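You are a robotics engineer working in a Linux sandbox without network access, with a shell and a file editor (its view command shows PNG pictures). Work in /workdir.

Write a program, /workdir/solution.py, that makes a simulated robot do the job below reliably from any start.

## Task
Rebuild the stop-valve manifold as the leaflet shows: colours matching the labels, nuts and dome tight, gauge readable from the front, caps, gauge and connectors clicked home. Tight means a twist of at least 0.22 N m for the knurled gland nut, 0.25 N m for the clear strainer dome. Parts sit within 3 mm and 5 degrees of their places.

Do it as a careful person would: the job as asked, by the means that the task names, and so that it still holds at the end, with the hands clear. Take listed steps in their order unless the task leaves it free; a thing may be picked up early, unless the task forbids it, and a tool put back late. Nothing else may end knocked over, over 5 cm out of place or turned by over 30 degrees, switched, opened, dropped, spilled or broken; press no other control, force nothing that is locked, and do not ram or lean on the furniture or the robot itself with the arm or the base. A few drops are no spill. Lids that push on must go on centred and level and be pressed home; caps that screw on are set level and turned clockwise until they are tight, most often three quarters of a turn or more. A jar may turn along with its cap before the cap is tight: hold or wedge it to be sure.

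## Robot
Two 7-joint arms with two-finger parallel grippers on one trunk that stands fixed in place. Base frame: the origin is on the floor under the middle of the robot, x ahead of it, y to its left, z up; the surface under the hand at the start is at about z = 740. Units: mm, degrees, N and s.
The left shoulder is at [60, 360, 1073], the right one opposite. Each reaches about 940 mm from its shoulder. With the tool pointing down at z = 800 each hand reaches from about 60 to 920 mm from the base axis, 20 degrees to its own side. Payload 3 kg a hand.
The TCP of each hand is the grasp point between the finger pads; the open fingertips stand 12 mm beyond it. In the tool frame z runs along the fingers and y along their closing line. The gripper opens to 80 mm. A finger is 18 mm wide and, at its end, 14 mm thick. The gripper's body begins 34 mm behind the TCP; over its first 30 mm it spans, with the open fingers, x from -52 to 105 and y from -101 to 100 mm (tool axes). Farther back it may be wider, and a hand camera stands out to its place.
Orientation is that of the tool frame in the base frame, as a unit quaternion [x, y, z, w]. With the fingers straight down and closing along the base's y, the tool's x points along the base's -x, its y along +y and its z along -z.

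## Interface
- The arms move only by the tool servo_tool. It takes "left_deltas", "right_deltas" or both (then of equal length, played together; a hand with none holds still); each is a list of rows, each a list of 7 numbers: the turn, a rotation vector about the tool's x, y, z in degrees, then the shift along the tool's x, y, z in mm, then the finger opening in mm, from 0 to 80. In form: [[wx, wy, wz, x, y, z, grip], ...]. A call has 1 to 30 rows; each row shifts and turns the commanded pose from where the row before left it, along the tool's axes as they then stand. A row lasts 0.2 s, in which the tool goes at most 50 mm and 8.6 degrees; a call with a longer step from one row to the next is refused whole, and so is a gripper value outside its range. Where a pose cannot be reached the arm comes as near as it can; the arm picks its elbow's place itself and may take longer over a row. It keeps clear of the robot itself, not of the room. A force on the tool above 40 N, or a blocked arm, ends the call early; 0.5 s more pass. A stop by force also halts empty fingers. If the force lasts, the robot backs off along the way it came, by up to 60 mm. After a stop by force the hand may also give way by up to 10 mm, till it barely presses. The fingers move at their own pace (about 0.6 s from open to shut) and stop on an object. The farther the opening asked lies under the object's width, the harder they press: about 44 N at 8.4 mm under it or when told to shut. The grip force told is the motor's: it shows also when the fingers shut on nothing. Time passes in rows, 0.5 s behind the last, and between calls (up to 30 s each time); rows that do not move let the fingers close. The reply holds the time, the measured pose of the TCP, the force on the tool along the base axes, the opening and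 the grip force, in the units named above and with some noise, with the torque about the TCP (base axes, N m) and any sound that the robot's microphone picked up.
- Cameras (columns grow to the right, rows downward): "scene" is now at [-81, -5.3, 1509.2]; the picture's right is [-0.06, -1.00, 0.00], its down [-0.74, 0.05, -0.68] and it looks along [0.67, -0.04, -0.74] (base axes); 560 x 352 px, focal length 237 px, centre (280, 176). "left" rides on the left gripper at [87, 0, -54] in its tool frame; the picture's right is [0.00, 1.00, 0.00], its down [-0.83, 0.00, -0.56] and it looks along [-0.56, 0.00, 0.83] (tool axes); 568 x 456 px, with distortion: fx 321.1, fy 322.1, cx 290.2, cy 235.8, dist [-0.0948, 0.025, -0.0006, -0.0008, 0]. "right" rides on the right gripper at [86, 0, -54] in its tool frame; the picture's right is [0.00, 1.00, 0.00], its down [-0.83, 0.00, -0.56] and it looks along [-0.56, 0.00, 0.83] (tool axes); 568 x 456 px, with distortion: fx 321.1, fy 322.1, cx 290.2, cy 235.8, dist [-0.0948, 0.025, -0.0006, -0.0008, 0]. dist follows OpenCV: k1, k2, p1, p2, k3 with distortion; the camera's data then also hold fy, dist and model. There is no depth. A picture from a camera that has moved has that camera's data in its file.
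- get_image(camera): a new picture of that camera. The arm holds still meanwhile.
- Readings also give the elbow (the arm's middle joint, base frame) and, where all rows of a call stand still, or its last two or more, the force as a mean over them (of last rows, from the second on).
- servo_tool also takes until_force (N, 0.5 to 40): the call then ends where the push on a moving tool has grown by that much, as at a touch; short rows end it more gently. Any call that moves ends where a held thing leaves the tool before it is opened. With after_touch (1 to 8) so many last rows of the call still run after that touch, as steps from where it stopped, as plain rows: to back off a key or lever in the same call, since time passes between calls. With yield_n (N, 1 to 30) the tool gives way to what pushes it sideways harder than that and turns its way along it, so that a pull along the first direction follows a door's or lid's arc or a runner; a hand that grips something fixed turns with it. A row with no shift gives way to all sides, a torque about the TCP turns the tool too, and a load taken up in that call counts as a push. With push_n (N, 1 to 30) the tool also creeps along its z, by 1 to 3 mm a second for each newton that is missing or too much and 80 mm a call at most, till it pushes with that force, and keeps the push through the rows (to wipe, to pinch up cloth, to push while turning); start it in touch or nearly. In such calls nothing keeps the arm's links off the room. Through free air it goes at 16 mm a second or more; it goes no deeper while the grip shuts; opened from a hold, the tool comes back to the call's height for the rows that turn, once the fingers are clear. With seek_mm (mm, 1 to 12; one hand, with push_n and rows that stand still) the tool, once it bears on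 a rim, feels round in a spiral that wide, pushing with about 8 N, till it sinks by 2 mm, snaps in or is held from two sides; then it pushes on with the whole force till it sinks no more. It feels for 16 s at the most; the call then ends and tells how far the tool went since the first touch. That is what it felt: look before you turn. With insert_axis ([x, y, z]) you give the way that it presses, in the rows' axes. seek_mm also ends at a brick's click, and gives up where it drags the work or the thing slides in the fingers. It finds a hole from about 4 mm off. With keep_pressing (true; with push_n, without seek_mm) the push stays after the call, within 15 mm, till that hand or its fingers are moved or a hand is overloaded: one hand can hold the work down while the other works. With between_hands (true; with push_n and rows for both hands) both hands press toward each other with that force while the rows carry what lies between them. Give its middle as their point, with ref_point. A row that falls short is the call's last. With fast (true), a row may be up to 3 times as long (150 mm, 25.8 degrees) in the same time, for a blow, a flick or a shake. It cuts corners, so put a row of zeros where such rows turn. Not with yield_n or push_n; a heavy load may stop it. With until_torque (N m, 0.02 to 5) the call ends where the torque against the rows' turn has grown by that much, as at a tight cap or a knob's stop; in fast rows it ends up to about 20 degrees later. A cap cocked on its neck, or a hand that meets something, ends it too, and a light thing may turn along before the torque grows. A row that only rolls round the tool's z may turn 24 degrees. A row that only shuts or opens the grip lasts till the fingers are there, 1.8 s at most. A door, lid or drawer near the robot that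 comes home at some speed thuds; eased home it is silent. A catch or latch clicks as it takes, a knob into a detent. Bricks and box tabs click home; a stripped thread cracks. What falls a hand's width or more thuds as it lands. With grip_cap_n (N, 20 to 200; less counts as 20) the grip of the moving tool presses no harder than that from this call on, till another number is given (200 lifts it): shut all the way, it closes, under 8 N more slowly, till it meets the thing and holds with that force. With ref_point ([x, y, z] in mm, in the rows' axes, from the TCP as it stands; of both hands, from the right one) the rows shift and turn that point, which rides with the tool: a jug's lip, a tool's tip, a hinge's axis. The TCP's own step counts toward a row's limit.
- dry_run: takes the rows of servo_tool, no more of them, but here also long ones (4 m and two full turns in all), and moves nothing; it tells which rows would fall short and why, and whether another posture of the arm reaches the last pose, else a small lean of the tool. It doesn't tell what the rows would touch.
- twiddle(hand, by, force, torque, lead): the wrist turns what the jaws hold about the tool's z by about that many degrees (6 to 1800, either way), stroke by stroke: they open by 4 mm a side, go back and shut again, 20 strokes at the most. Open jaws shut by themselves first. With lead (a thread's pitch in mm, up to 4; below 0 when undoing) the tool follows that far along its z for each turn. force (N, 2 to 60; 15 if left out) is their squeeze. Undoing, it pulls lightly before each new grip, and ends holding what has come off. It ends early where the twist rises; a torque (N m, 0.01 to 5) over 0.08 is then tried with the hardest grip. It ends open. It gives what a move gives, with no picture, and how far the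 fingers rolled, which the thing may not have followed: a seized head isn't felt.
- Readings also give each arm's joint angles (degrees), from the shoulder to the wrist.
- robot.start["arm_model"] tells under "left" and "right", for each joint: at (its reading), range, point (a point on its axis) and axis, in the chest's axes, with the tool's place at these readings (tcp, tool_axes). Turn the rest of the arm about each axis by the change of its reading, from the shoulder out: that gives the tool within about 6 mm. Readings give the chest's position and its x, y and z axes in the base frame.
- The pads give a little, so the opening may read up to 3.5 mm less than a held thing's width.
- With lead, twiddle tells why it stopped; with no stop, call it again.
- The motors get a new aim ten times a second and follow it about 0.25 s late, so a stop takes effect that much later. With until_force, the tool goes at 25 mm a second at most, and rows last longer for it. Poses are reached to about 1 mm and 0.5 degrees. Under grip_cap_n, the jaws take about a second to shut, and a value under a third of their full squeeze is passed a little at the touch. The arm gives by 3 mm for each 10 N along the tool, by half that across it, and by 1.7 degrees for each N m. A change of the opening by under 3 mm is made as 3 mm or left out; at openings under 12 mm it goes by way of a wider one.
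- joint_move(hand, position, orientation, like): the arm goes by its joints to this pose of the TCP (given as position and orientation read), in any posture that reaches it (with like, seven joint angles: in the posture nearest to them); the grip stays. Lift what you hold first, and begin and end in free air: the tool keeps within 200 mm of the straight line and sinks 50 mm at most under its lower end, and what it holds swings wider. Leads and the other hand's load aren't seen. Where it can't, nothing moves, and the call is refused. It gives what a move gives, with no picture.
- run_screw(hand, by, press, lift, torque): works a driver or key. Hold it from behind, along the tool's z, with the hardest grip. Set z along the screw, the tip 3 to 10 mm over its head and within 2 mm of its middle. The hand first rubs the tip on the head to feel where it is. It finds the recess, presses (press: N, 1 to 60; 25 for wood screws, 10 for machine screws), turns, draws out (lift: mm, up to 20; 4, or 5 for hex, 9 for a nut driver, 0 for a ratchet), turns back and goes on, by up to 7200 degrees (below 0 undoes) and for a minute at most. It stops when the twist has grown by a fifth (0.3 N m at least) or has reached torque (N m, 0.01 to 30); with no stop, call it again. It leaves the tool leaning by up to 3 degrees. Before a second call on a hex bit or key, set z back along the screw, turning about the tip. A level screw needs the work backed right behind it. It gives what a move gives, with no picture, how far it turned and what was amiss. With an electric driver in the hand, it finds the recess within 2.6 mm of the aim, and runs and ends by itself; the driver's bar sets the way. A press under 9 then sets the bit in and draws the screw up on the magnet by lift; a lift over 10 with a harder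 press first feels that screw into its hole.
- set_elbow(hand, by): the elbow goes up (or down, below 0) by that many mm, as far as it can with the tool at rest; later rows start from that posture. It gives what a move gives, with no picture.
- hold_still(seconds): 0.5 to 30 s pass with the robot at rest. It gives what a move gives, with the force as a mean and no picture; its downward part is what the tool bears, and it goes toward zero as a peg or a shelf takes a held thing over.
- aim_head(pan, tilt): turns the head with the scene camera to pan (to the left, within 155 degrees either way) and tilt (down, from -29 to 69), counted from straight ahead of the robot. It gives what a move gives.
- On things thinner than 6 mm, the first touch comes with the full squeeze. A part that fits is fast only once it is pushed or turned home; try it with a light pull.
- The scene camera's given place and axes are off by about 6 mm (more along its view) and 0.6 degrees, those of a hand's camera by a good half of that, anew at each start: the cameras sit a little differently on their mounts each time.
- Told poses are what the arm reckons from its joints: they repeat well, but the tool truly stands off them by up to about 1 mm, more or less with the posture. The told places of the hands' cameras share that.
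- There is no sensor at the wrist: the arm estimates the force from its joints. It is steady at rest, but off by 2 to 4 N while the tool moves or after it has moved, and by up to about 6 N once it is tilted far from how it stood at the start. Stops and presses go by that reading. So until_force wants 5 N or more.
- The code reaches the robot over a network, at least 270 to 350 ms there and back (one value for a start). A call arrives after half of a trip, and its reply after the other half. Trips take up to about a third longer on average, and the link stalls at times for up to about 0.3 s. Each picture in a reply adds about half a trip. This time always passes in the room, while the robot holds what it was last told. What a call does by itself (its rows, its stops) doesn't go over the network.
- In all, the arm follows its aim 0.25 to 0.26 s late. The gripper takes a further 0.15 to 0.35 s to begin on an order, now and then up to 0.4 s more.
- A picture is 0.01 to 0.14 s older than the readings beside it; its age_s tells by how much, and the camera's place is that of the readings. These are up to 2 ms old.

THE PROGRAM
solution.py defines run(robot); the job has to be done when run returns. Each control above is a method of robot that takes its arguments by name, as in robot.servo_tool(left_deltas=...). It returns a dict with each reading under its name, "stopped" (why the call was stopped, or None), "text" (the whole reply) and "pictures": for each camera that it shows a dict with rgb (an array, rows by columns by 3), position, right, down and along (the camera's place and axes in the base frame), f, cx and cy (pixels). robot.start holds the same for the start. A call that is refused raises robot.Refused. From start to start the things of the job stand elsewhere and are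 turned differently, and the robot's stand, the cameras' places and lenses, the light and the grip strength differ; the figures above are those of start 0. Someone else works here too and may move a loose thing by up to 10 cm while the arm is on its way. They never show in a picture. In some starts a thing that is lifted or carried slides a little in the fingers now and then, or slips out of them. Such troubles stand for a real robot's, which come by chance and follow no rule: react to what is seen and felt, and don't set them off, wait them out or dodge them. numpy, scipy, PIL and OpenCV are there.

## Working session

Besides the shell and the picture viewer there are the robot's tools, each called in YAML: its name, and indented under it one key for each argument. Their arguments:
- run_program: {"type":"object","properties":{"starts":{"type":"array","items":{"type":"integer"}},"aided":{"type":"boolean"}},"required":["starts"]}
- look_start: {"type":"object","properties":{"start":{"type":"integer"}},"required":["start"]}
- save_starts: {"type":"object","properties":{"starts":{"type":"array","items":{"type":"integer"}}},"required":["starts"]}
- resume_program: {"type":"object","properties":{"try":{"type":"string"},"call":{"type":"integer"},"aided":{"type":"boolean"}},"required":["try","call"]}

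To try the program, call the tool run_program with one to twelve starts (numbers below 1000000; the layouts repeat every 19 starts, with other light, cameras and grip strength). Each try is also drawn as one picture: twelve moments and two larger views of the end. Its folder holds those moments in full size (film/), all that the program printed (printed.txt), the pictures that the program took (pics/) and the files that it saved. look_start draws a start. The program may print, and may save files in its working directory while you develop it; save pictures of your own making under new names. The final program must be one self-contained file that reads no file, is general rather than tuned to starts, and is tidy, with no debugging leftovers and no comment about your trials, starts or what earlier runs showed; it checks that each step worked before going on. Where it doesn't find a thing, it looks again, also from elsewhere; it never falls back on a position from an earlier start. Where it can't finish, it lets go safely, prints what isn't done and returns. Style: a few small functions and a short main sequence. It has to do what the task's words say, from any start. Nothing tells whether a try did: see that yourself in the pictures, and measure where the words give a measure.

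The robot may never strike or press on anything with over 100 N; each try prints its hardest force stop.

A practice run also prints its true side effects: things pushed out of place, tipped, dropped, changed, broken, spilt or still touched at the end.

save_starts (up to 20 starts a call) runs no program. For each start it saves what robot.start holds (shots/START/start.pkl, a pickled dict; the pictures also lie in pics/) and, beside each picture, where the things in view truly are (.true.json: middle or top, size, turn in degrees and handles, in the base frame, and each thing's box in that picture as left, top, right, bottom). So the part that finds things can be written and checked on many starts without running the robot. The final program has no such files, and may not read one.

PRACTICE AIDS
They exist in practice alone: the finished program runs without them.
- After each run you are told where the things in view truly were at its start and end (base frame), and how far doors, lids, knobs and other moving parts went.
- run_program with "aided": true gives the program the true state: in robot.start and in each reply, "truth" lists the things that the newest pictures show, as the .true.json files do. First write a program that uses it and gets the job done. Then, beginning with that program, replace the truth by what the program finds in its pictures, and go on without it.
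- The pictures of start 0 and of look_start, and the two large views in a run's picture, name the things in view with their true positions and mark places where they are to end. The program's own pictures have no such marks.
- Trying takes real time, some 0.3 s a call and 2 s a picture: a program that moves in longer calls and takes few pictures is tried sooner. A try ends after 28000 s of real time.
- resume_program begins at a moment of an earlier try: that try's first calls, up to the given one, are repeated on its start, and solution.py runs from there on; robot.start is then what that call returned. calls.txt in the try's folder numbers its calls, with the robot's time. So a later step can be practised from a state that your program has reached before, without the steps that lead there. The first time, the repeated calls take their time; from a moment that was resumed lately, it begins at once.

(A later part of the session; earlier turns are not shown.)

```bash
cd /workdir; ls; wc -l src/*.py; awk 'length>120{print FILENAME": "FNR}' src/*.py
```

```text
__pycache__
a.txt
b.txt
ba.py
benches
build.py
c1.py
c2.py
c3.py
c4.py
c5.py
chk.py
cols.pkl
cont.sh
crop.py
data.py
deta.pkl
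detb.pkl
dev.py
dev.sh
drops.py
e1.py
e10.py
e11.py
e12.py
e13.py
e14.py
e2.py
e3.py
e4.py
e5.py
e6.py
e7.py
e8.py
e9.py
ed.py
endview.py
exp.sh
exphead.py
fin.py
fitdims.py
gal.py
h1.py
harness.py
hooks.py
k1.py
k10.py
k11.py
k12.py
k2.py
k3.py
k4.py
k5.py
k6.py
k7.py
k8.py
k8a.txt
k8b.txt
k9.py
k9a.txt
lg.sh
lib.py
m1.py
m2.py
m3.py
m4.py
means.pkl
mock.py
mont.py
mounts.pkl
mounts2.pkl
p1.py
p2.py
p3.py
p4.py
p5.py
p6.py
pics
runs
shades.pkl
shots
sol.py
solution.py
src
src_v1
src_v2
st.py
st2.py
start0
t1.py
t2.py
t3.py
t30.py
t31.py
t32.py
t33.py
t34.py
t35.py
t36.py
t37.py
t38.py
t4.py
t40.py
t41.py
t42.py
t43.py
t44.py
t45.py
t46.py
t47.py
t48.py
t49.py
t5.py
t50.py
t51.py
t52.py
t53.py
t54.py
t55.py
t56.py
t57.py
t58.py
t59.py
t6.py
t60.py
tab.py
truths.pkl
u1.py
u10.py
u11.py
u12.py
u13.py
u14.py
u15.py
u16.py
u2.py
u3.py
u4.py
u5.py
u6.py
u7.py
u8.py
u9.py
v1.py
v2.py
variant.txt
  101 src/a_head.py
  168 src/b_view.py
  184 src/c_shapes.py
  125 src/d_match.py
   54 src/d_search.py
  120 src/e_room.py
  221 src/f_arm.py
  254 src/g_plan.py
  188 src/h_bench.py
  293 src/i_job.py
 1708 total
src/d_search.py: 42
```

```bash
cd /workdir; cat src/i_job.py src/h_bench.py
```

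```text
# ---------------------------------------------------------------- handling a part

def approach(bench, part, grasp):
    """Comes down on a part, checking its place on the way."""
    arm, space, views = grasp.arm, bench.space(), []
    bench.park(arm)
    part.lost = True
    arm.travel(raised(grasp.station(part), 110), space)
    arm.grip(grasp.opening)
    for rise in (110, 42, 0):
        if views:
            arm.move(raised(grasp.station(part), rise), 12 if rise else 4, until_force=9)
        views.append(arm.look())
        seen, _ = part.observed(views, 6.5 if rise > 100 else 1.5)
        if seen.pose.rot[:, 2] @ part.pose.rot[:, 2] < 0.8:
            raise Trouble("it does not lie as it was seen")
        if rate(views[-1:], seen.visible, seen.pose)[0] > bench.SEEN:
            part.pose = seen.pose
        elif rise and not bench.space(part).hides(part.middle, views[-1].pos):
            raise Trouble("it is not where it was seen")


def pick(bench, part, grasp):
    arm = grasp.arm
    approach(bench, part, grasp)
    arm.grip(0)
    if abs(arm.gap + 1.1 - grasp.width) > 2:
        raise Trouble("the fingers missed it")
    arm.load, arm.grasp, arm.held = part, grasp, grasp.held(part, arm.station)
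    arm.clicked, part.searches = False, 0


def rake(bench, part, hook, end):
    """Draws the ring out of a corner, with the shut fingertips in its hole."""
    approach(bench, part, hook)
    start = hook.arm.station
    hook.arm.go(end.station(part), 4, until_force=10)
    part.pose, part.lost = part.pose.shifted(0.85 * (hook.arm.station - start)[:3]), False
    hook.arm.withdraw()


def in_hand(kind, held, view):
    """The pose of a held part to the tool, corrected if the view shows that it has slid or turned."""
    pose, slides = view.tool.outer(held), np.arange(-12, 3.1, 0.5)[:, None] * UP
    x, y, z = view.tool.rot.T
    ways = np.array([np.r_[3 * x, 0, 0, 0], np.r_[3 * z, 0, 0, 0], np.r_[0, 0, 0, 4 * y]])
    slide = slides[rate([view], kind.body, pose, slides).argmax()]
    slid = refine([view], kind.body, pose.shifted(slide), ways, (5, 3, 2))
    before, after = (rate([view], kind.body, pose)[0] for pose in (pose, slid))
    if after > max(Bench.SEEN, 1.25 * before):
        pose = slid
    elif before < Bench.SEEN / 2:
        raise Trouble("it sits askew in the fingers")
    if kind == WHEEL:
        pose = Pose(pose.pos, refine([view], kind.body, pose, freedoms((2, 2, 0), (0, 0, 10)), (3, 2, 1.5)).rot)
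    return view.tool.inner(read_dial([view], pose) if kind == GAUGE else pose)


def set_down(bench, arm):
    """Puts the held part on a clearing, upright if the wrist can do that."""
    part, space = arm.load, bench.space()
    _, station = cheapest(restings(arm.grasp, part.kind, arm.held, bench.clearings(part), space))
    if station is None:
        raise Trouble("there is no room to put it down")
    arm.travel(raised(station, 20), space)
    arm.go(raised(station, -2.5), 1.5, until_force=6)
    arm.withdraw()
    if part.pose.lean < 4:
        part.pose, part.lost, part.square = Pose(np.r_[part.pose.pos[:2], TABLE], part.pose.plumbed().rot), False, True


def facing(bench, arm, foot, yaw):
    """The station, at about a yaw, that stands the held part on a point, turned as it belongs on the manifold."""
    period = arm.load.kind.period
    spin = heading(tool_at(holding(arm.held, foot, yaw)).outer(arm.held).rot[:, 0]) - heading(bench.manifold.rot[:, 0])
    return holding(arm.held, foot, yaw - (wrap(spin, period) if period else 0))


def line_up(bench, arm, port):
    """Brings the held part just over its port by sight. Returns the station that would seat it."""
    kind, space = arm.load.kind, bench.space()
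    clear = bench.mouth(port) - kind.seat
    _, yaw = seating(arm.grasp, kind, arm.held, bench.seat(kind, port), space)
    if yaw is None:
        raise Trouble("the hand cannot bring it to its port")
    station = holding(arm.held, bench.seat(kind, port).pos, yaw)
    arm.travel(raised(station, clear + 70), space)
    views = [arm.look()]
    arm.move(raised(station, clear + 28), 20, until_force=12)
    views.append(arm.look())
    if not kind.wall:
        arm.held = in_hand(kind, arm.held, views[-1])
    bench.sight(port, [view.without(view.tool.outer(arm.held).apply(shell(kind.body, 6))) for view in views])
    station = facing(bench, arm, bench.seat(kind, port).pos, yaw)
    for rise in (14, 5):
        arm.move(raised(station, clear + rise), 6)
    return station


def insert(bench, arm, port):
    """Lowers the held part into its port, feeling for the hole where it meets the rim."""
    kind = arm.load.kind
    for _ in range(2):
        station = line_up(bench, arm, port)
        arm.sink(station, 6)
        for feel in ({}, {"seek_mm": 4}, {"seek_mm": 4}):
            if arm.station[2] - station[2] > kind.travel + 2.5:
                arm.servo([arm.STILL] * 8, push_n=10, insert_axis=(-arm.tool.rot[2]).tolist(), **feel)
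        if arm.station[2] - station[2] < kind.travel + 3.5 or arm.clicked or arm.resists():
            return
    raise Trouble("it does not go into its port")


def press(bench, arm, port):
    """Presses the held part down its port, the gauge with its dial set right. Returns whether it clicked."""
    if not arm.clicked and arm.load.kind == GAUGE:
        arm.held = in_hand(GAUGE, arm.held, arm.look())
        arm.go(facing(bench, arm, arm.tool.outer(arm.held).pos, arm.station[3]), until_force=20)
    if not arm.clicked:
        arm.sink(raised(arm.station, bench.seat(arm.load.kind, port).pos[2] - arm.load.pose.pos[2]), 28)
    return arm.clicked


def screw(bench, arm, port):
    """Turns the held nut or dome on, stroke by stroke. Returns whether it came tight."""
    kind = arm.load.kind
    height, width = kind.grips[0]
    point = bench.seat(kind, port).pos + (height + 4.5) * UP
    start = station_at(point, arm.middle_yaw(point) + 120)
    turned = stops = 0
    while turned < 1700:
        arm.grip(width + 10)
        arm.roll(start[3])
        arm.move(start, 5, within=1.5, until_force=12)
        arm.grip(0)
        if abs(arm.gap + 1.1 - width) > 2.5:
            raise Trouble("the fingers do not hold it")
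        stops = stops + 1 if arm.roll(start[3] - 240, lead=2, until_torque=0.3 if turned > 1000 else 0.4) else 0
        turned += start[3] - arm.station[3]
        if stops >= (2 if turned > 1000 else 4):
            return True
    return False


def coax(bench, part, port):
    """Pushes down the ring that sticks on its neck; if it hangs on the rim, presses it level and slides it off."""
    space, seat = bench.space(part), bench.seat(SEAL, port)
    hung = part.pose.lean > 13 or bench.rise(part, port) > 13
    opening, top = 27 if hung else 2 * SEAL.wall, seat.pos + (SEAL.travel + SEAL.height + 12) * UP
    offset = (seat.pos - part.middle) * (1, 1, 0)
    way = unit(offset - 30 * part.pose.rot[:, 2] * (1, 1, 0))
    options = [(arm, station_at(top, yaw)) for arm in bench.arms for yaw in arm.yaws(top, heading(way) + 90, 20)]
    _, (arm, station) = cheapest((arm.strain(station, opening, space) + 20 * abs(tool_at(station).rot[:, 0] @ way),
                                  (arm, station)) for arm, station in options)
    bench.park(arm)
    part.lost = True
    arm.travel(raised(station, 30), space)
    arm.grip(opening)
    arm.sink(raised(station, -SEAL.travel), 8 if hung else 12)
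    if hung:
        slide = [np.r_[0, 0, 0, 0.4 * way @ arm.tool.rot]] * int(min(norm(offset) + 3, 10) / 0.4)
        arm.servo([arm.STILL] * 5 + slide, push_n=8)
    arm.withdraw()
    inspect(bench, arm, part, port)


def inspect(bench, arm, part, port):
    """Looks where a part that was let go on its port has come to rest."""
    pose = bench.seen_on(part.kind, port, [arm.look()])
    if pose:
        part.pose, part.lost = pose, False


def secure(bench, arm, port, caught):
    """Drives home the held part that sits on its port, and lets go. Returns whether it is home."""
    part, kind = arm.load, arm.load.kind
    if kind.clicks or kind.screws:
        home = screw(bench, arm, port) if kind.screws else press(bench, arm, port) or caught
        arm.withdraw()
        return home
    arm.withdraw()
    inspect(bench, arm, part, port)
    return False


# ---------------------------------------------------------------- the job

def free_hands(bench):
    """Puts down what a hand still holds after a trouble."""
    for arm in bench.arms:
        if arm.load:
            set_down(bench, arm)
        arm.release()


def take_stock(bench, kind, port):
    """Looks again for the manifold if it has moved, and for lost parts; more often for those of the kind wanted."""
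    if bench.shifted:
        bench.park()
        bench.find_manifold(Focus(sum(bench.sweep().values(), [])))
    for part in bench.loose:
        if part.lost and part.searches < (3 if part.kind == kind else 1):
            bench.search(part, port if part.kind == kind else None)


def carry_out(bench, move, port):
    """Takes a part to a clearing or to its port. Returns whether it is home."""
    arm, on_port = move.grasp.arm, bench.rise(move.part, port) < 25
    pick(bench, move.part, move.grasp)
    if on_port and arm.resists():
        return secure(bench, arm, port, caught=True)
    if not move.direct:
        set_down(bench, arm)
        return False
    insert(bench, arm, port)
    return secure(bench, arm, port, caught=False)


def advance(bench, kind, port):
    """Makes one move toward filling a port. Returns the part once it is home."""
    parts = [part for part in bench.loose if part.kind == kind]
    known = [part for part in parts if not part.lost]
    placed = [part for part in known if bench.rise(part, port) < 25]
    if placed and bench.rise(placed[0], port) < 3 and not (kind.clicks or kind.screws):
        return placed[0]
    if placed and kind.wall:
        return coax(bench, placed[0], port)
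    move = plan(bench, placed or known, port)
    cornered = kind.wall and known and not placed and known[0].level and move.awkward and move.part in (None, known[0])
    hooks = cornered and raking(bench, known[0])
    if hooks:
        return rake(bench, known[0], *hooks)
    if move.part:
        return move.part if carry_out(bench, move, port) else None
    for part in parts:
        part.lost = True
    raise (Trouble if any(part.searches < 3 for part in parts) else Stuck)("none is seen where a hand can take it")


def fit(bench, kind, port):
    """Does one step of the leaflet, recovering from troubles; returns whether its part is home."""
    for _ in range(14):
        try:
            free_hands(bench)
            take_stock(bench, kind, port)
            part = advance(bench, kind, port)
        except Trouble as trouble:
            print(f"{kind.name}: {trouble}")
            if isinstance(trouble, Stuck):
                break
            for arm in bench.arms:
                arm.shunned = np.vstack([arm.shunned, arm.goal])
            continue
        if part:
            bench.loose.remove(part)
            bench.fitted += seated(kind, port)
            return True
    return False


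def get_bearings(bench):
    """Surveys the bench, from other places too if need be; returns whether the manifold was found."""
    for rows in ((410, 700), (470, 650)):
        try:
            bench.survey(bench.sweep(*rows))
            return True
        except Trouble as trouble:
            print(trouble)
    return False


def stand_clear(bench):
    for _ in range(3):
        try:
            free_hands(bench)
            return bench.park()
        except Trouble as trouble:
            print(trouble)


def run(robot):
    bench = Bench(robot)
    if not get_bearings(bench):
        print("Not done: the whole job")
        return
    unfinished = set()
    for kind, port in bench.steps:
        if port in unfinished or not fit(bench, kind, port):
            unfinished.add(port)
            print(f"Not done: {kind.name}")
    stand_clear(bench)


# ---------------------------------------------------------------- what is known of the bench

class Bench:
    SEEN = 0.2  # the rating from which a thing counts as seen

    def __init__(self, robot):
        self.arms = Arm(robot, "left"), Arm(robot, "right")
        self.loose, self.fitted, self.scenery = [], (), painted([])
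        self.manifold, self.shifted = None, False
        self.first_views, self.first_parts = [], []

    def sweep(self, near=410, far=700):
        """Pictures of the whole bench from above, in two rows by each hand."""
        views = {}
        for arm in self.arms:
            arm.move(raised(arm.station, max(0, 1030 - arm.station[2])), within=8)
            arm.move(arm.rest, within=8)
        for arm in self.arms:
            arm.grip(80)
            views[arm] = []
            for x, y in [(near, y) for y in range(350, -1, -70)] + [(far, y) for y in range(0, 351, 70)]:
                arm.move(station_at((x, arm.side * y, 1030)), within=4)
                views[arm].append(arm.look())
            arm.move(arm.rest, within=8)
        return views

    def survey(self, by_arm):
        """Seats the cameras, then finds the manifold, its labels, the parts and the heights of all else."""
        for arm, views in by_arm.items():
            arm.mount, arm.white = calibrate(views), paper_white(views)
            for view in views:
                view.white = arm.white
        focus = Focus(sum(by_arm.values(), []))
        self.find_manifold(focus)
        self.steps = leaflet(read_labels(focus.views, self.manifold))
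        kinds = [kind for kind, _ in self.steps]
        for kind in dict.fromkeys(kinds):
            found = self.find(kind, focus, [standing(kind)], kinds.count(kind))
            self.loose += found + [Part(kind, self.manifold, lost=True) for _ in range(kinds.count(kind) - len(found))]
        self.chart(relief(focus.views), leaflets(focus.views, self.manifold.pos[0] + 145))
        self.first_views, self.first_parts = [view.without() for view in focus.views], [*map(replace, self.loose)]

    def chart(self, heights, boards):
        """Keeps the heights of what is neither manifold nor part, and where the table is bare."""
        self.bare = np.abs(heights - TABLE) < 6
        heights = filled(heights, heights > 0)
        heights[cv2.dilate(painted([self.manifold.apply(CASTING)]), disc(6)) + cv2.dilate(boards, disc(24)) > 0] = 0
        heights[(cv2.dilate(boards, np.ones((25, 71))) > 0) & (heights < TABLE + 45)] = 0
        for part in self.known():
            near = cv2.dilate(painted([part.points()]), disc(16)) > 0
            heights[near] = np.minimum(heights[near], TABLE + 21 * part.sunk)
        self.scenery = np.maximum(heights * (heights > TABLE + 10), boards)

    def known(self):
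        return [part for part in self.loose if not part.lost]

    def space(self, *without):
        clouds = [self.manifold.apply(points) for points in (CASTING, shell(PORTS + self.fitted, 1.4))]
        return Space(painted(clouds + [part.points() for part in self.known() if part not in without]), self.scenery)

    def clearings(self, part):
        """Three spots of bare table within both arms' reach, the roomiest first."""
        room = CELL * ndimage.distance_transform_edt(self.space(part).heights == 0)
        firm = ndimage.uniform_filter(self.bare.astype(float), 25) > 0.9
        spots = ground((380, 560, -140, 140), 20, TABLE).reshape(-1, 3)
        worth = np.minimum(room[cells_of(spots)], 100) * firm[cells_of(spots)] - norm(spots - part.middle, axis=1) / 30
        chosen = []
        for spot in spots[np.argsort(-worth)[:np.sum(worth > 0.5 * worth.max())]]:
            chosen += [spot] * all(norm(spot - other) >= 80 for other in chosen)
        return chosen[:3]

    def park(self, but=None):
        """Brings the arms to rest in a good posture; one may stay out if its posture is good."""
        for arm in self.arms:
            if (arm is not but or arm.twisted) and norm(arm.station - arm.rest) > 10:
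                arm.travel(arm.rest, self.space())
            if arm.twisted:
                arm.untwist()

    # ------------------------------------------------------------ the manifold

    def seat(self, kind, port):
        return self.manifold.outer(Pose(np.array([*port, kind.seat])))

    def rise(self, part, port):
        """How far a part sits above its seat; infinite if it is not on the port."""
        offset = self.seat(part.kind, port).local(part.pose.pos)
        reach, lean = (8, 45) if part.kind.wall else (5, 12)
        return offset[2] if norm(offset[:2]) < reach and part.pose.lean < lean else np.inf

    def mouth(self, port):
        """The height of what stands highest on a port."""
        return max(ring.top for ring in PORTS + self.fitted if (ring.x, ring.y) == port)

    def find_manifold(self, focus):
        body, ways = PORTS + self.fitted, freedoms((8, 8, 2), (0, 0, 3))
        poses = focus.proposals(body, [Pose(TABLE * UP, turn([0, 0, yaw])) for yaw in range(-24, 25, 3)], 3)
        pose, rating = max((settle(best_views(focus.views, pose.pos), body, pose, ways) for pose in poses),
                           key=lambda pair: pair[1])
        if rating < 1.5 * self.SEEN:
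            raise Trouble("the manifold was not found")
        self.manifold, self.shifted = pose, False

    def sight(self, port, views, cover=()):
        """Corrects the manifold's pose from near views of a port."""
        body = tuple(replace(ring, drawn=ring.drawn and np.hypot(ring.x - port[0], ring.y - port[1]) < 100)
                     for ring in PORTS + self.fitted) + hiding(cover)
        pose, rating = settle(views, body, self.manifold, freedoms((5, 5, 2 * (len(views) > 1)), (0, 0, 0.7)), 6.5)
        if rating < 0.7 * self.SEEN:
            self.shifted = True
            raise Trouble("the manifold is not where it was seen")
        self.manifold = pose

    def seen_on(self, kind, port, views):
        """The pose in which views show a part on its port, or None."""
        body, rises = seated(kind, port), np.arange(-3, 25, 0.5)
        self.sight(port, views, body)
        seat = self.seat(kind, port)
        ratings = rate(views, body + hiding(PORTS + self.fitted), self.manifold, rises[:, None] * UP)
        pose, rating = seat.shifted(rises[ratings.argmax()] * UP), ratings.max()
        if kind.wall:
            pose, rating = max((pose, rating), cocked(views, seat), key=lambda pair: pair[1])
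        return pose if rating > 1.4 * self.SEEN else None

    # ------------------------------------------------------------ finding parts

    def supported(self, part, space):
        """Whether a find rests on something and is not within a known thing."""
        points = part.points()
        heights, cells = points[:, 2], cells_of(points)
        buried = np.mean((heights < np.maximum(space.things[cells], TABLE) - 4)[heights < part.middle[2]])
        return buried < 0.4 and np.min(heights - np.maximum(space.heights[cells], TABLE)) < 12

    def foreign(self, part, rating):
        """Whether a find is something else: the survey showed it as well, with all parts of its kind elsewhere."""
        away = [not other.lost and norm(other.middle - part.middle) > 30
                for other in self.first_parts if other.kind == part.kind]
        views = best_views(self.first_views, part.middle)
        return bool(away) and all(away) and rate(views, part.visible, part.pose)[0] > rating / 2

    def find(self, kind, focus, groups, count):
        """Up to so many parts of a kind, the best seen first; each group of poses is tried by itself."""
        found, space, square = [], self.space(), len(groups) == 1
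        span = 20.5 if kind.tall and not square else 4.5
        floors = cv2.erode(space.things, disc(4)), np.maximum(cv2.dilate(space.heights, disc(16)), TABLE + 7 * square)
        for poses in groups:
            for pose in focus.proposals(Part(kind, poses[0]).visible, poses, count + 7, floors):
                part = Part(kind, pose, square=square)
                views = best_views(focus.views, part.middle)
                part, rating = part.observed(views, span, (5, 3, 2, 1.5))
                seen = rating > self.SEEN and tints(views, part.visible, part.pose).min() > 0.07
                if seen and self.supported(part, space) and not self.foreign(part, rating):
                    found.append((rating * exactness(views, part.visible, part.pose), part))
        return [part for _, part in sorted(found, key=lambda pair: -pair[0])[:count]]

    def look_round(self, point):
        """Views of a point from several sides."""
        space, views = self.space(), []
        arm = max(self.arms, key=lambda arm: (len(arm.viewpoints(point, space)), arm.side * point[1]))
        for station in arm.viewpoints(point, space):
            self.park(arm)
            arm.travel(station, space)
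            arm.grip(80)
            views.append(arm.look())
        return views

    def find_near(self, kind, port, point):
        """The pose of a part that lies round a point or on its port there, or None."""
        views = self.look_round(np.r_[point[:2], TABLE + 15])
        if len(views) < 2:
            return None
        near_port = port and norm((self.seat(kind, port).pos - point)[:2]) < 60
        pose = near_port and self.seen_on(kind, port, views)
        area = np.repeat(np.round(point[:2]), 2) + (-160, 160, -160, 160)
        return pose or next((part.pose for part in self.find(kind, Focus(views, area), fallen(kind), 1)), None)

    def search(self, part, port):
        """Looks for a lost part round where it was last, then all over the bench."""
        part.searches += 1
        pose = self.find_near(part.kind, port, part.middle)
        if not pose:
            self.park()
            for guess in self.find(part.kind, Focus(sum(self.sweep().values(), [])), fallen(part.kind), 1):
                pose = self.find_near(part.kind, port, guess.middle) or guess.pose
        if pose:
            part.pose, part.lost, part.square = pose, False, False
```

```bash
cd /workdir; cat src/a_head.py src/b_view.py src/c_shapes.py
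```

```text
"""Rebuilds the stop-valve manifold: finds the parts with the hand cameras and fits them in the leaflet's order."""
import itertools
from dataclasses import dataclass, field, replace
from functools import cache, cached_property, lru_cache

import cv2
import numpy as np
from numpy.linalg import norm
from scipy import ndimage
from scipy.optimize import least_squares
from scipy.spatial.distance import cdist
from scipy.spatial.transform import Rotation

TABLE = 740.0
UP = np.array([0.0, 0.0, 1.0])
MOUNT_PLACE = np.array([86.8, 0.0, -53.6])
MOUNT_TURN = Rotation.from_euler("xyz", [-34.27, 0, 90], degrees=True).as_matrix()
AREA = (260, 1100, -600, 600)
CELL = 2.0


def unit(v):
    return v / (norm(v, axis=-1, keepdims=True) + 1e-12)


def turn(vector):
    """The matrix of a rotation vector in degrees."""
    return Rotation.from_rotvec(vector, degrees=True).as_matrix()


def heading(vector):
    return np.degrees(np.arctan2(vector[1], vector[0]))


def wrap(angle, period=360):
    return (angle + period / 2) % period - period / 2


def attitude(yaw, tilt, bank=0.0):
    """The tool pointing down, banked about its x, tilted so that its camera sinks, then turned about the vertical."""
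    (cy, ct, cb), (sy, st, sb) = np.cos(np.radians([yaw, tilt, bank])), np.sin(np.radians([yaw, tilt, bank]))
    unbanked = np.array([[-cy * ct, -sy, cy * st], [-sy * ct, cy, sy * st], [-st, 0, -ct]])
    return unbanked @ np.array([[1, 0, 0], [0, cb, -sb], [0, sb, cb]])


def sample(image, pixels):
    """Bilinear samples of an image at an array of pixel positions."""
    flat = pixels.reshape(-1, 2).astype(np.float32)
    flat = np.resize(flat, (-(-len(flat) // 512), 512, 2))
    values = cv2.remap(image, flat, None, cv2.INTER_LINEAR, borderMode=cv2.BORDER_REPLICATE)
    return values.reshape(-1, *image.shape[2:])[:pixels.size // 2].reshape(pixels.shape[:-1] + image.shape[2:])


def ground(area, cell, height):
    """The middles of a level grid's cells; rows run along x."""
    x, y = (np.arange(low + cell / 2, high, cell) for low, high in (area[:2], area[2:]))
    return np.stack(np.broadcast_arrays(x[:, None], y, height), -1)


def box(low, high, spacing):
    """Points on the faces of a box."""
    axes = [np.linspace(a, b, int(np.ceil(abs(b - a) / spacing)) + 1) for a, b in zip(low, high)]
    points = np.stack(np.meshgrid(*axes), -1).reshape(-1, 3)
    return points[np.any((points == low) | (points == high), 1)]


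@dataclass
class Pose:
    pos: np.ndarray
    rot: np.ndarray = field(default_factory=lambda: np.eye(3))

    @property
    def lean(self):
        return np.degrees(np.arccos(np.clip(self.rot[2, 2], -1, 1)))

    def apply(self, points):
        return self.pos + np.asarray(points, float) @ self.rot.T

    def local(self, points):
        return (points - self.pos) @ self.rot

    def outer(self, pose):
        """A pose given in this one's axes, in the base frame."""
        return Pose(self.apply(pose.pos), self.rot @ pose.rot)

    def inner(self, pose):
        """A pose given in the base frame, in this one's axes."""
        return Pose(self.local(pose.pos), self.rot.T @ pose.rot)

    def shifted(self, shift):
        return Pose(self.pos + shift, self.rot)

    def moved(self, step, pivot):
        """Turned by the rotation vector step[3:] about one of its own points, and shifted by step[:3]."""
        rot = turn(step[3:]) @ self.rot
        return Pose(self.apply(pivot) + step[:3] - rot @ pivot, rot)

    def plumbed(self):
        """With its axis, which is nearly plumb, made wholly so."""
        return Pose(self.pos, turn(np.degrees(np.cross(self.rot[:, 2], UP * self.rot[2, 2]))) @ self.rot)


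# ---------------------------------------------------------------- cameras

def tones_of(balanced):
    """Brightness and two colour differences of a picture that is balanced against white paper."""
    mix = np.float32([[0.25, 0.3, 0.15], [1, -1, 0], [0.4, 0.5, -0.9]])
    return cv2.GaussianBlur(cv2.transform(balanced, mix), (0, 0), 0.8)


def edges_of(tones, mask):
    """Edge strength, up to 1, along the doubled angle of the edge's normal."""
    across, down = (cv2.Sobel(tones, -1, *order, scale=1 / 8) for order in ((1, 0), (0, 1)))
    xx, yy, xy = (np.einsum("ijk,ijk->ij", a, b) for a, b in ((across, across), (down, down), (across, down)))
    gain = mask / (xx + yy + (0.004 + 0.025 * tones[..., 0]) ** 2)
    return cv2.merge([(xx - yy) * gain, 2 * xy * gain])


def shades_of(balanced):
    red, green, blue = cv2.split(cv2.GaussianBlur(balanced, (0, 0), 1.0) + 0.04)
    return np.log(cv2.merge([red / green, blue / green, (red + green + blue) / 3]))


def likeness(shades, colour):
    """How much shades look like a colour, from 0 to 1."""
    means, spreads = np.float32(COLOURS[colour]).reshape(2, 3)
    return np.exp(np.square(shades - means) @ (-0.5 / spreads ** 2))


class View:
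    """A hand camera's picture with the tool's pose; the mount (shift, turn) corrects the camera's seat."""

    def __init__(self, picture, tool, gap, mount, white, hidden=()):
        self.picture, self.rgb, self.tool, self.gap = picture, picture["rgb"], tool, gap
        self.white, self.hidden = white, hidden
        self.focal = np.array([picture["f"], picture["fy"]])
        self.centre = np.array([picture["cx"], picture["cy"]])
        self.dist = np.asarray(picture["dist"], float)
        self.seat(mount)

    def seat(self, mount):
        self.mount = mount
        self.pos = self.tool.apply(MOUNT_PLACE + mount[:3])
        self.rot = self.tool.rot @ MOUNT_TURN @ turn(mount[3:])

    def without(self, *clouds):
        """The same view afresh, with what the clouds of points enclose masked out."""
        return View(self.picture, self.tool, self.gap, self.mount, self.white, clouds)

    def project(self, points):
        local = (points - self.pos) @ self.rot
        flat = np.clip(local[..., :2] / np.maximum(local[..., 2:], 1.0), -3, 3)
        square = np.sum(flat * flat, -1, keepdims=True)
        k1, k2, p1, p2, _ = self.dist
        gain = 1 + k1 * square + k2 * square ** 2 + 2 * (flat @ [p2, p1])[..., None]
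        return (flat * gain + square * [p2, p1]) * self.focal + self.centre

    def shifted_pixels(self, points, shifts):
        """The pixels of a small cloud of points at each of some shifts."""
        middle = points.mean(0)
        return self.project(points) + (self.project(middle + shifts) - self.project(middle))[:, None]

    def faces(self, points):
        return unit(points - self.pos) @ self.rot[:, 2] > 0.6

    def bearings(self, pixels):
        """Unit rays through pixels, in the camera's axes."""
        flat = cv2.undistortPoints(((pixels - self.centre) / self.focal)[:, None], np.eye(3), self.dist)[:, 0]
        return unit(np.c_[flat, np.ones(len(flat))])

    @cached_property
    def tones(self):
        return tones_of(np.float32(self.rgb / self.white))

    @cached_property
    def edges(self):
        return edges_of(self.tones, self.mask)

    @cached_property
    def shades(self):
        return shades_of(np.float32(self.rgb / self.white))

    @cached_property
    def masked(self):
        return np.uint8(np.dstack([self.rgb * self.mask[..., None], 255 * self.mask]))

    @cached_property
    def mask(self):
        """Where the picture shows the room and not the fingers."""
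        mask = np.zeros(self.rgb.shape[:2], np.float32)
        mask[3:-3, 3:-3] = 1
        sections = [(11, 0, 14), (-6, 0, 15), (-6, 8, 15), (-23, 15, 27), (-24, 13, 28), (-36, 13, 28)]
        corners = np.array([[(x, self.gap / 2 + y, z) for y in span for x in (-10, 10)] for z, *span in sections])
        fingers = [self.tool.apply(np.concatenate(pair) * (1, side, 1))
                   for side in (1, -1) for pair in zip(corners, corners[1:])]
        for points in (*fingers, *self.hidden):
            cv2.fillConvexPoly(mask, cv2.convexHull(self.project(points).astype(np.int32)), 0)
        return cv2.erode(mask, np.ones((5, 5)))


def match_views(views):
    """Feature matches between all pairs of views, as (view indices, view indices, rays, rays)."""
    sift = cv2.SIFT_create(1200, contrastThreshold=0.015, enable_precise_upscale=True)
    found = [sift.detectAndCompute(cv2.cvtColor(v.rgb, cv2.COLOR_RGB2GRAY), v.mask.astype(np.uint8))
             for v in views]
    rays = [v.bearings(np.array([p.pt for p in points])) for v, (points, _) in zip(views, found)]
    matches = []
    for i, j in itertools.combinations(range(len(views)), 2):
        good = [a for a, b in cv2.BFMatcher().knnMatch(found[i][1], found[j][1], k=2) if a.distance < 0.7 * b.distance]
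        matches += [(i, j, rays[i][m.queryIdx], rays[j][m.trainIdx]) for m in good[:80] if len(good) > 12]
    return [np.array(column) for column in zip(*matches)]


def pad_shift(views, mount):
    """The camera's shift on its mount, from the edges of the open finger pads in the mean picture."""
    view = views[0]
    grey = cv2.GaussianBlur(np.sqrt(np.mean([v.rgb for v in views], (0, 3)), dtype=np.float32), (0, 0), 0.7)
    lines = [((9, 49.3, -3.5), (9, 49.3, 8), (0, 1, 0)), ((6, 48.55, -5.5), (-7, 48.55, -5.5), (0, 1, 0)),
             ((-9, 48, -5.44), (-9, 43, -5.44), (0, 0, -1)), ((9, 43, 9.27), (9, 48, 9.27), (0, 0, 1))]
    lines = np.concatenate([lines, np.multiply(lines, [1, -1, 1])]) @ view.tool.rot.T
    ends = view.tool.pos + lines[:, :2]

    def pixels(shift):
        view.seat(np.r_[shift, mount[3:]])
        return view.project(np.linspace(ends[:, 0], ends[:, 1], 8))

    shift = np.zeros(3)
    for reach in (32, 14, 6, 3):
        spots = pixels(shift)
        normal = unit(spots[-1] - spots[0])[:, ::-1] * [1, -1]
        normal *= np.sign(np.sum(normal * (view.project(ends[:, 0] + lines[:, 2]) - spots[0]), 1, keepdims=True))
        steps = np.arange(-reach, reach + 0.1, 0.25)
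        profile = sample(grey, spots[:, :, None] + normal[:, None] * steps[:, None]).mean(0)
        rise = np.gradient(profile, axis=1)
        weight = np.maximum(rise - 0.6 * rise.max(1, keepdims=True), 1e-9)
        goal = spots + normal * (weight @ steps / weight.sum(1))[:, None]
        shift = least_squares(lambda s: np.sum((pixels(s) - goal) * normal, -1).ravel(), shift, loss="soft_l1").x
    return shift


def calibrate(views):
    """The mount of the camera that took the views: its turn from their parallax, its shift from the fingers."""
    first, second, rays, other_rays = match_views(views)

    def misses(mount):
        for view in views:
            view.seat(mount)
        pos, rot = np.array([v.pos for v in views]), np.array([v.rot for v in views])
        a, b = np.einsum("nij,nj->ni", rot[first], rays), np.einsum("nij,nj->ni", rot[second], other_rays)
        base = unit(pos[second] - pos[first])
        spread = np.hypot(norm(np.cross(base, a), axis=1), norm(np.cross(base, b), axis=1))
        return views[0].focal[0] * np.sum(np.cross(a, b) * base, 1) / spread

    mount = np.zeros(6)
    for scale in (2.0, 0.3):
        mount[:3] = pad_shift(views, mount)
        mount[3:] = least_squares(lambda t: misses(np.r_[mount[:3], t]), mount[3:], loss="cauchy", f_scale=scale).x
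    mount[:3] = pad_shift(views, mount)
    for view in views:
        view.seat(mount)
    return mount


def paper_white(views):
    """The colour of the bright, plain things in the views."""
    pixels = np.concatenate([view.rgb[::4, ::4][view.mask[::4, ::4] > 0] for view in views])
    low, high = np.percentile(pixels.min(1), [90, 98])
    return pixels[(pixels.min(1) >= low) & (pixels.min(1) <= high)].mean(0)


# ---------------------------------------------------------------- shapes

# colour: log(red/green), log(blue/green), log brightness against white paper; then their spreads
COLOURS = {
    "red": (1.02, -0.1, -1.15, 0.28, 0.14, 0.6), "blue": (-0.35, 0.59, -1.05, 0.16, 0.14, 0.6),
    "green": (-0.6, -0.52, -1.25, 0.2, 0.15, 0.6), "orange": (0.72, -0.68, -1.0, 0.1, 0.14, 0.5),
    "brass": (0.23, -0.82, -0.82, 0.1, 0.22, 0.6), "black": (0.04, 0.0, -1.47, 0.08, 0.08, 0.32),
    "steel": (0.05, -0.03, -0.95, 0.1, 0.12, 0.55), "white": (0.0, 0.0, -0.35, 0.06, 0.07, 0.45),
    "clear": (-0.2, 0.15, -0.68, 0.1, 0.08, 0.5), "sheen": (-0.2, 0.15, -0.55, 0.08, 0.07, 0.5),
    "dark": (0.1, -0.1, -2.1, 0.3, 0.3, 0.55),
}


@dataclass(frozen=True)
class Ring:
    """A tube about an upright axis through (x, y). A body is a tuple of them; those not drawn only hide others."""
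    bottom: float
    top: float
    outer: float
    inner: float
    colour: str
    x: float = 0.0
    y: float = 0.0
    lobes: float = 0.0
    drawn: bool = True

    def at(self, angles, radius, z):
        if radius == self.outer:
            radius = radius - self.lobes * np.cos(8 * angles)
        return np.stack(np.broadcast_arrays(self.x + radius * np.cos(angles), self.y + radius * np.sin(angles), z), -1)

    def holds(self, points):
        x, y = points[..., 0] - self.x, points[..., 1] - self.y
        radius = np.hypot(x, y)
        outer = self.outer - self.lobes * np.cos(8 * np.arctan2(y, x)) if self.lobes else self.outer
        return ((radius < outer - 0.1) & (radius >= self.inner * 1.01)
                & (points[..., 2] > self.bottom + 0.05) & (points[..., 2] < self.top - 0.05))


def in_sight(body, points, eye):
    """Which points of a body the eye sees past the body itself."""
    path = points[:, None] + unit(eye - points)[:, None] * np.geomspace(0.8, 90, 30)[:, None]
    return ~np.any([ring.holds(path).any(1) for ring in body], 0)


def outline(body, eye):
    """Points and directions of the edges at which the eye sees past a body's rings, in the body's axes."""
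    points, tangents = [], []
    for ring in (ring for ring in body if ring.drawn):
        spots, ways = [], []
        for radius, z in itertools.product({ring.outer, ring.inner} - {0}, (ring.bottom, ring.top)):
            angles = np.linspace(0, 2 * np.pi, 8 * int(2 + radius / 4), endpoint=False)
            spots.append(ring.at(angles, radius, z))
            ways.append(ring.at(angles + 0.02, radius, z) - ring.at(angles - 0.02, radius, z))
        towards = eye[:2] - (ring.x, ring.y)
        if norm(towards) > 2 * ring.outer:
            for side in (1, -1):
                angle = np.arctan2(towards[1], towards[0]) + side * np.arccos(ring.outer / norm(towards))
                spots.append(ring.at(angle, ring.outer, np.arange(ring.bottom + 1.5, ring.top - 1, 2.5)))
                ways.append(np.tile(UP, (len(spots[-1]), 1)))
        spots, ways = np.concatenate(spots), np.concatenate(ways)
        beyond = spots + 1.2 * unit(spots - eye)
        crease = np.any([other.holds(beyond) for other in body if other.colour == ring.colour], 0)
        points.append(spots[~crease])
        tangents.append(ways[~crease])
    points, tangents = np.concatenate(points), unit(np.concatenate(tangents))
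    seen = in_sight(body, points, eye)
    return points[seen], tangents[seen]


def skin(body, eye):
    """For each colour of a body, points well within the faces that the eye sees."""
    patches = {}
    angles = np.arange(12) * np.pi / 6
    for ring in (ring for ring in body if ring.drawn):
        radii = (ring.outer + ring.inner) / 2, max(ring.outer - 2, (ring.outer + ring.inner) / 2)
        points = [ring.at(angles, radius - 0.01, z) for radius in radii for z in (ring.bottom, ring.top)]
        facing = [np.full(12, abs(unit(eye)[2]) > 0.3)] * 4
        for z in np.arange(ring.bottom + 4, ring.top - 2, 6):
            points.append(ring.at(angles, ring.outer, z))
            facing.append(np.c_[np.cos(angles), np.sin(angles)] @ unit(eye)[:2] > 0.35)
        points = np.concatenate(points)[np.concatenate(facing)]
        patches.setdefault(ring.colour, []).append(points[in_sight(body, points, eye)])
    return {colour: np.concatenate(points) for colour, points in patches.items() if sum(map(len, points))}


@cache
def shell(body, spacing):
    """Points all over the outside of a body."""
    points = []
    for ring in body:
        angles = np.linspace(0, 2 * np.pi, int(7 * ring.outer / spacing) + 4)
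        points += [ring.at(angles, ring.outer, z) for z in np.arange(ring.bottom, ring.top, spacing)]
        points += [ring.at(angles, radius, z) for radius in np.arange(ring.outer, ring.inner, -spacing)
                   for z in (ring.bottom, ring.top)]
    return np.concatenate(points)


# ---------------------------------------------------------------- the parts and the manifold

@dataclass(frozen=True)
class Kind:
    """A kind of part. Heights count from its foot, that of the seat from the table."""
    name: str
    body: tuple
    grips: tuple            # height of the pads' middle, and the part's width there
    seat: float             # where its foot ends up
    travel: float = 0.0     # the last stretch, over which it is screwed or pressed home
    screws: bool = False
    clicks: bool = False
    period: float = 0.0     # the turn after which it looks the same, if it is not round
    wall: float = 0.0       # the radius of the pads' middle, if it is taken by its wall
    reversible: bool = False
    hollow: bool = False    # only the hole in its foot tells which way up it is

    @property
    def height(self):
        return self.body[-1].top

    @property
    def middle(self):
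        return np.array([0, 0, self.height / 2])

    @property
    def tall(self):
        return self.height > 40


def cartridge(colour):
    body = (Ring(0.8, 20.3, 9.8, 0, colour), Ring(20.3, 35, 6.8, 0, colour), Ring(35, 45.6, 4.9, 0, "brass"),
            Ring(45.6, 53.6, 3.4, 0, "brass"))
    return Kind(f"{colour} cartridge", body, ((33, 14), (46, 10)), 46)


def cap(colour):
    body = Ring(0.6, 9, 9.3, 3.8, colour), Ring(9, 12.9, 9.3, 0, colour)
    return Kind(f"{colour} cap", body, ((12, 19),), 92.5, travel=2, clicks=True, hollow=True)


NUT = Kind("gland nut", (Ring(0.8, 12, 18.5, 14.5, "brass"), Ring(12, 14.8, 18.5, 7.3, "brass")),
           ((13, 38),), 55, travel=5, screws=True)
WHEEL = Kind("handwheel", (Ring(1.5, 10.7, 21, 4.9, "black", lobes=0.7),), ((11, 44),), 80, period=45, reversible=True)
SEAL = Kind("sealing ring", (Ring(0.1, 7.9, 25.9, 19.7, "orange"),), ((12.5, 8),), 46,
            travel=19, wall=21.8, reversible=True)
STRAINER = Kind("strainer", (Ring(0, 0.2, 9.7, 0, "dark"), Ring(1, 55, 12.7, 0, "steel"),
                             Ring(55.8, 56, 9.7, 0, "dark")), ((45, 26),), 46, reversible=True)
DOME = Kind("dome", (Ring(0.8, 16.1, 25.6, 23.6, "clear"), Ring(16.2, 16.5, 25.7, 23.6, "sheen"),
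                     Ring(1, 49.5, 23.4, 0, "dark", drawn=False), Ring(50, 50.3, 19.6, 0, "sheen"),
                     Ring(16.6, 53, 23.7, 23.5, "clear")), ((40, 47.5), (29, 47.5)), 54, travel=6, screws=True)
LYING_DOME = Ring(0.8, 16.1, 25.6, 0, "clear"), Ring(16.6, 52, 23.7, 0, "clear")
GAUGE = Kind("gauge", (Ring(0.5, 14, 6, 0, "brass"), Ring(14, 24, 8.5, 0, "brass"), Ring(24, 41.6, 19.7, 0, "steel"),
                       Ring(41.6, 42.4, 18.1, 0, "white")), ((36, 40), (42, 40)), 32, travel=5, clicks=True, period=360)
CONNECTOR = Kind("connector", (Ring(0.5, 14.7, 7.4, 2.7, "white"), Ring(14.7, 26.9, 11.4, 2.7, "white"),
                               Ring(26.9, 48.8, 5.5, 2.7, "white")), ((41, 12),), 24, travel=9.5, clicks=True)

# The manifold's axes start on the table under its first valve: x away from the labels, y toward the strainer.
VALVES = [(0, y) for y in (0, -66, -132)]
OUTLETS = [(-58, y) for _, y in VALVES]
BOWL, SOCKET = (0, 130), (0, 63)
PORTS = (*(Ring(46, 65, 14.2, 10.4, "brass", *port) for port in VALVES),
         *(Ring(14, 37, 12.5, 8, "brass", *port) for port in OUTLETS),
         Ring(46, 65, 19.2, 13.7, "brass", *BOWL), Ring(34, 45.5, 14, 6.5, "brass", *SOCKET))
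BLOCKS = [((-97, -175, 0), (38, 175, 8)), ((-18, -154, 8), (18, 160, 46)), ((-11, 160, 8), (11, 178, 40)),
          *(((x, y - 9, 8), (0, y + 9, 30)) for x, y in OUTLETS)]
CASTING = np.concatenate([*(box(*block, 1.4) for block in BLOCKS), shell((Ring(8, 46, 28, 0, "brass", *BOWL),), 1.4)])


def leaflet(colours):
    """The parts and their ports in the leaflet's order, given the colours of the three labels."""
    return [*zip(map(cartridge, colours), VALVES), *((NUT, port) for port in VALVES),
            *((WHEEL, port) for port in VALVES), *zip(map(cap, colours), VALVES),
            (SEAL, BOWL), (STRAINER, BOWL), (DOME, BOWL), (GAUGE, SOCKET), *((CONNECTOR, port) for port in OUTLETS)]


def seated(kind, port):
    """A part's body on its seat, in the manifold's axes."""
    return tuple(replace(ring, bottom=ring.bottom + kind.seat, top=ring.top + kind.seat, x=port[0], y=port[1])
                 for ring in kind.body)


def hiding(body):
    return tuple(replace(ring, drawn=False) for ring in body)
```

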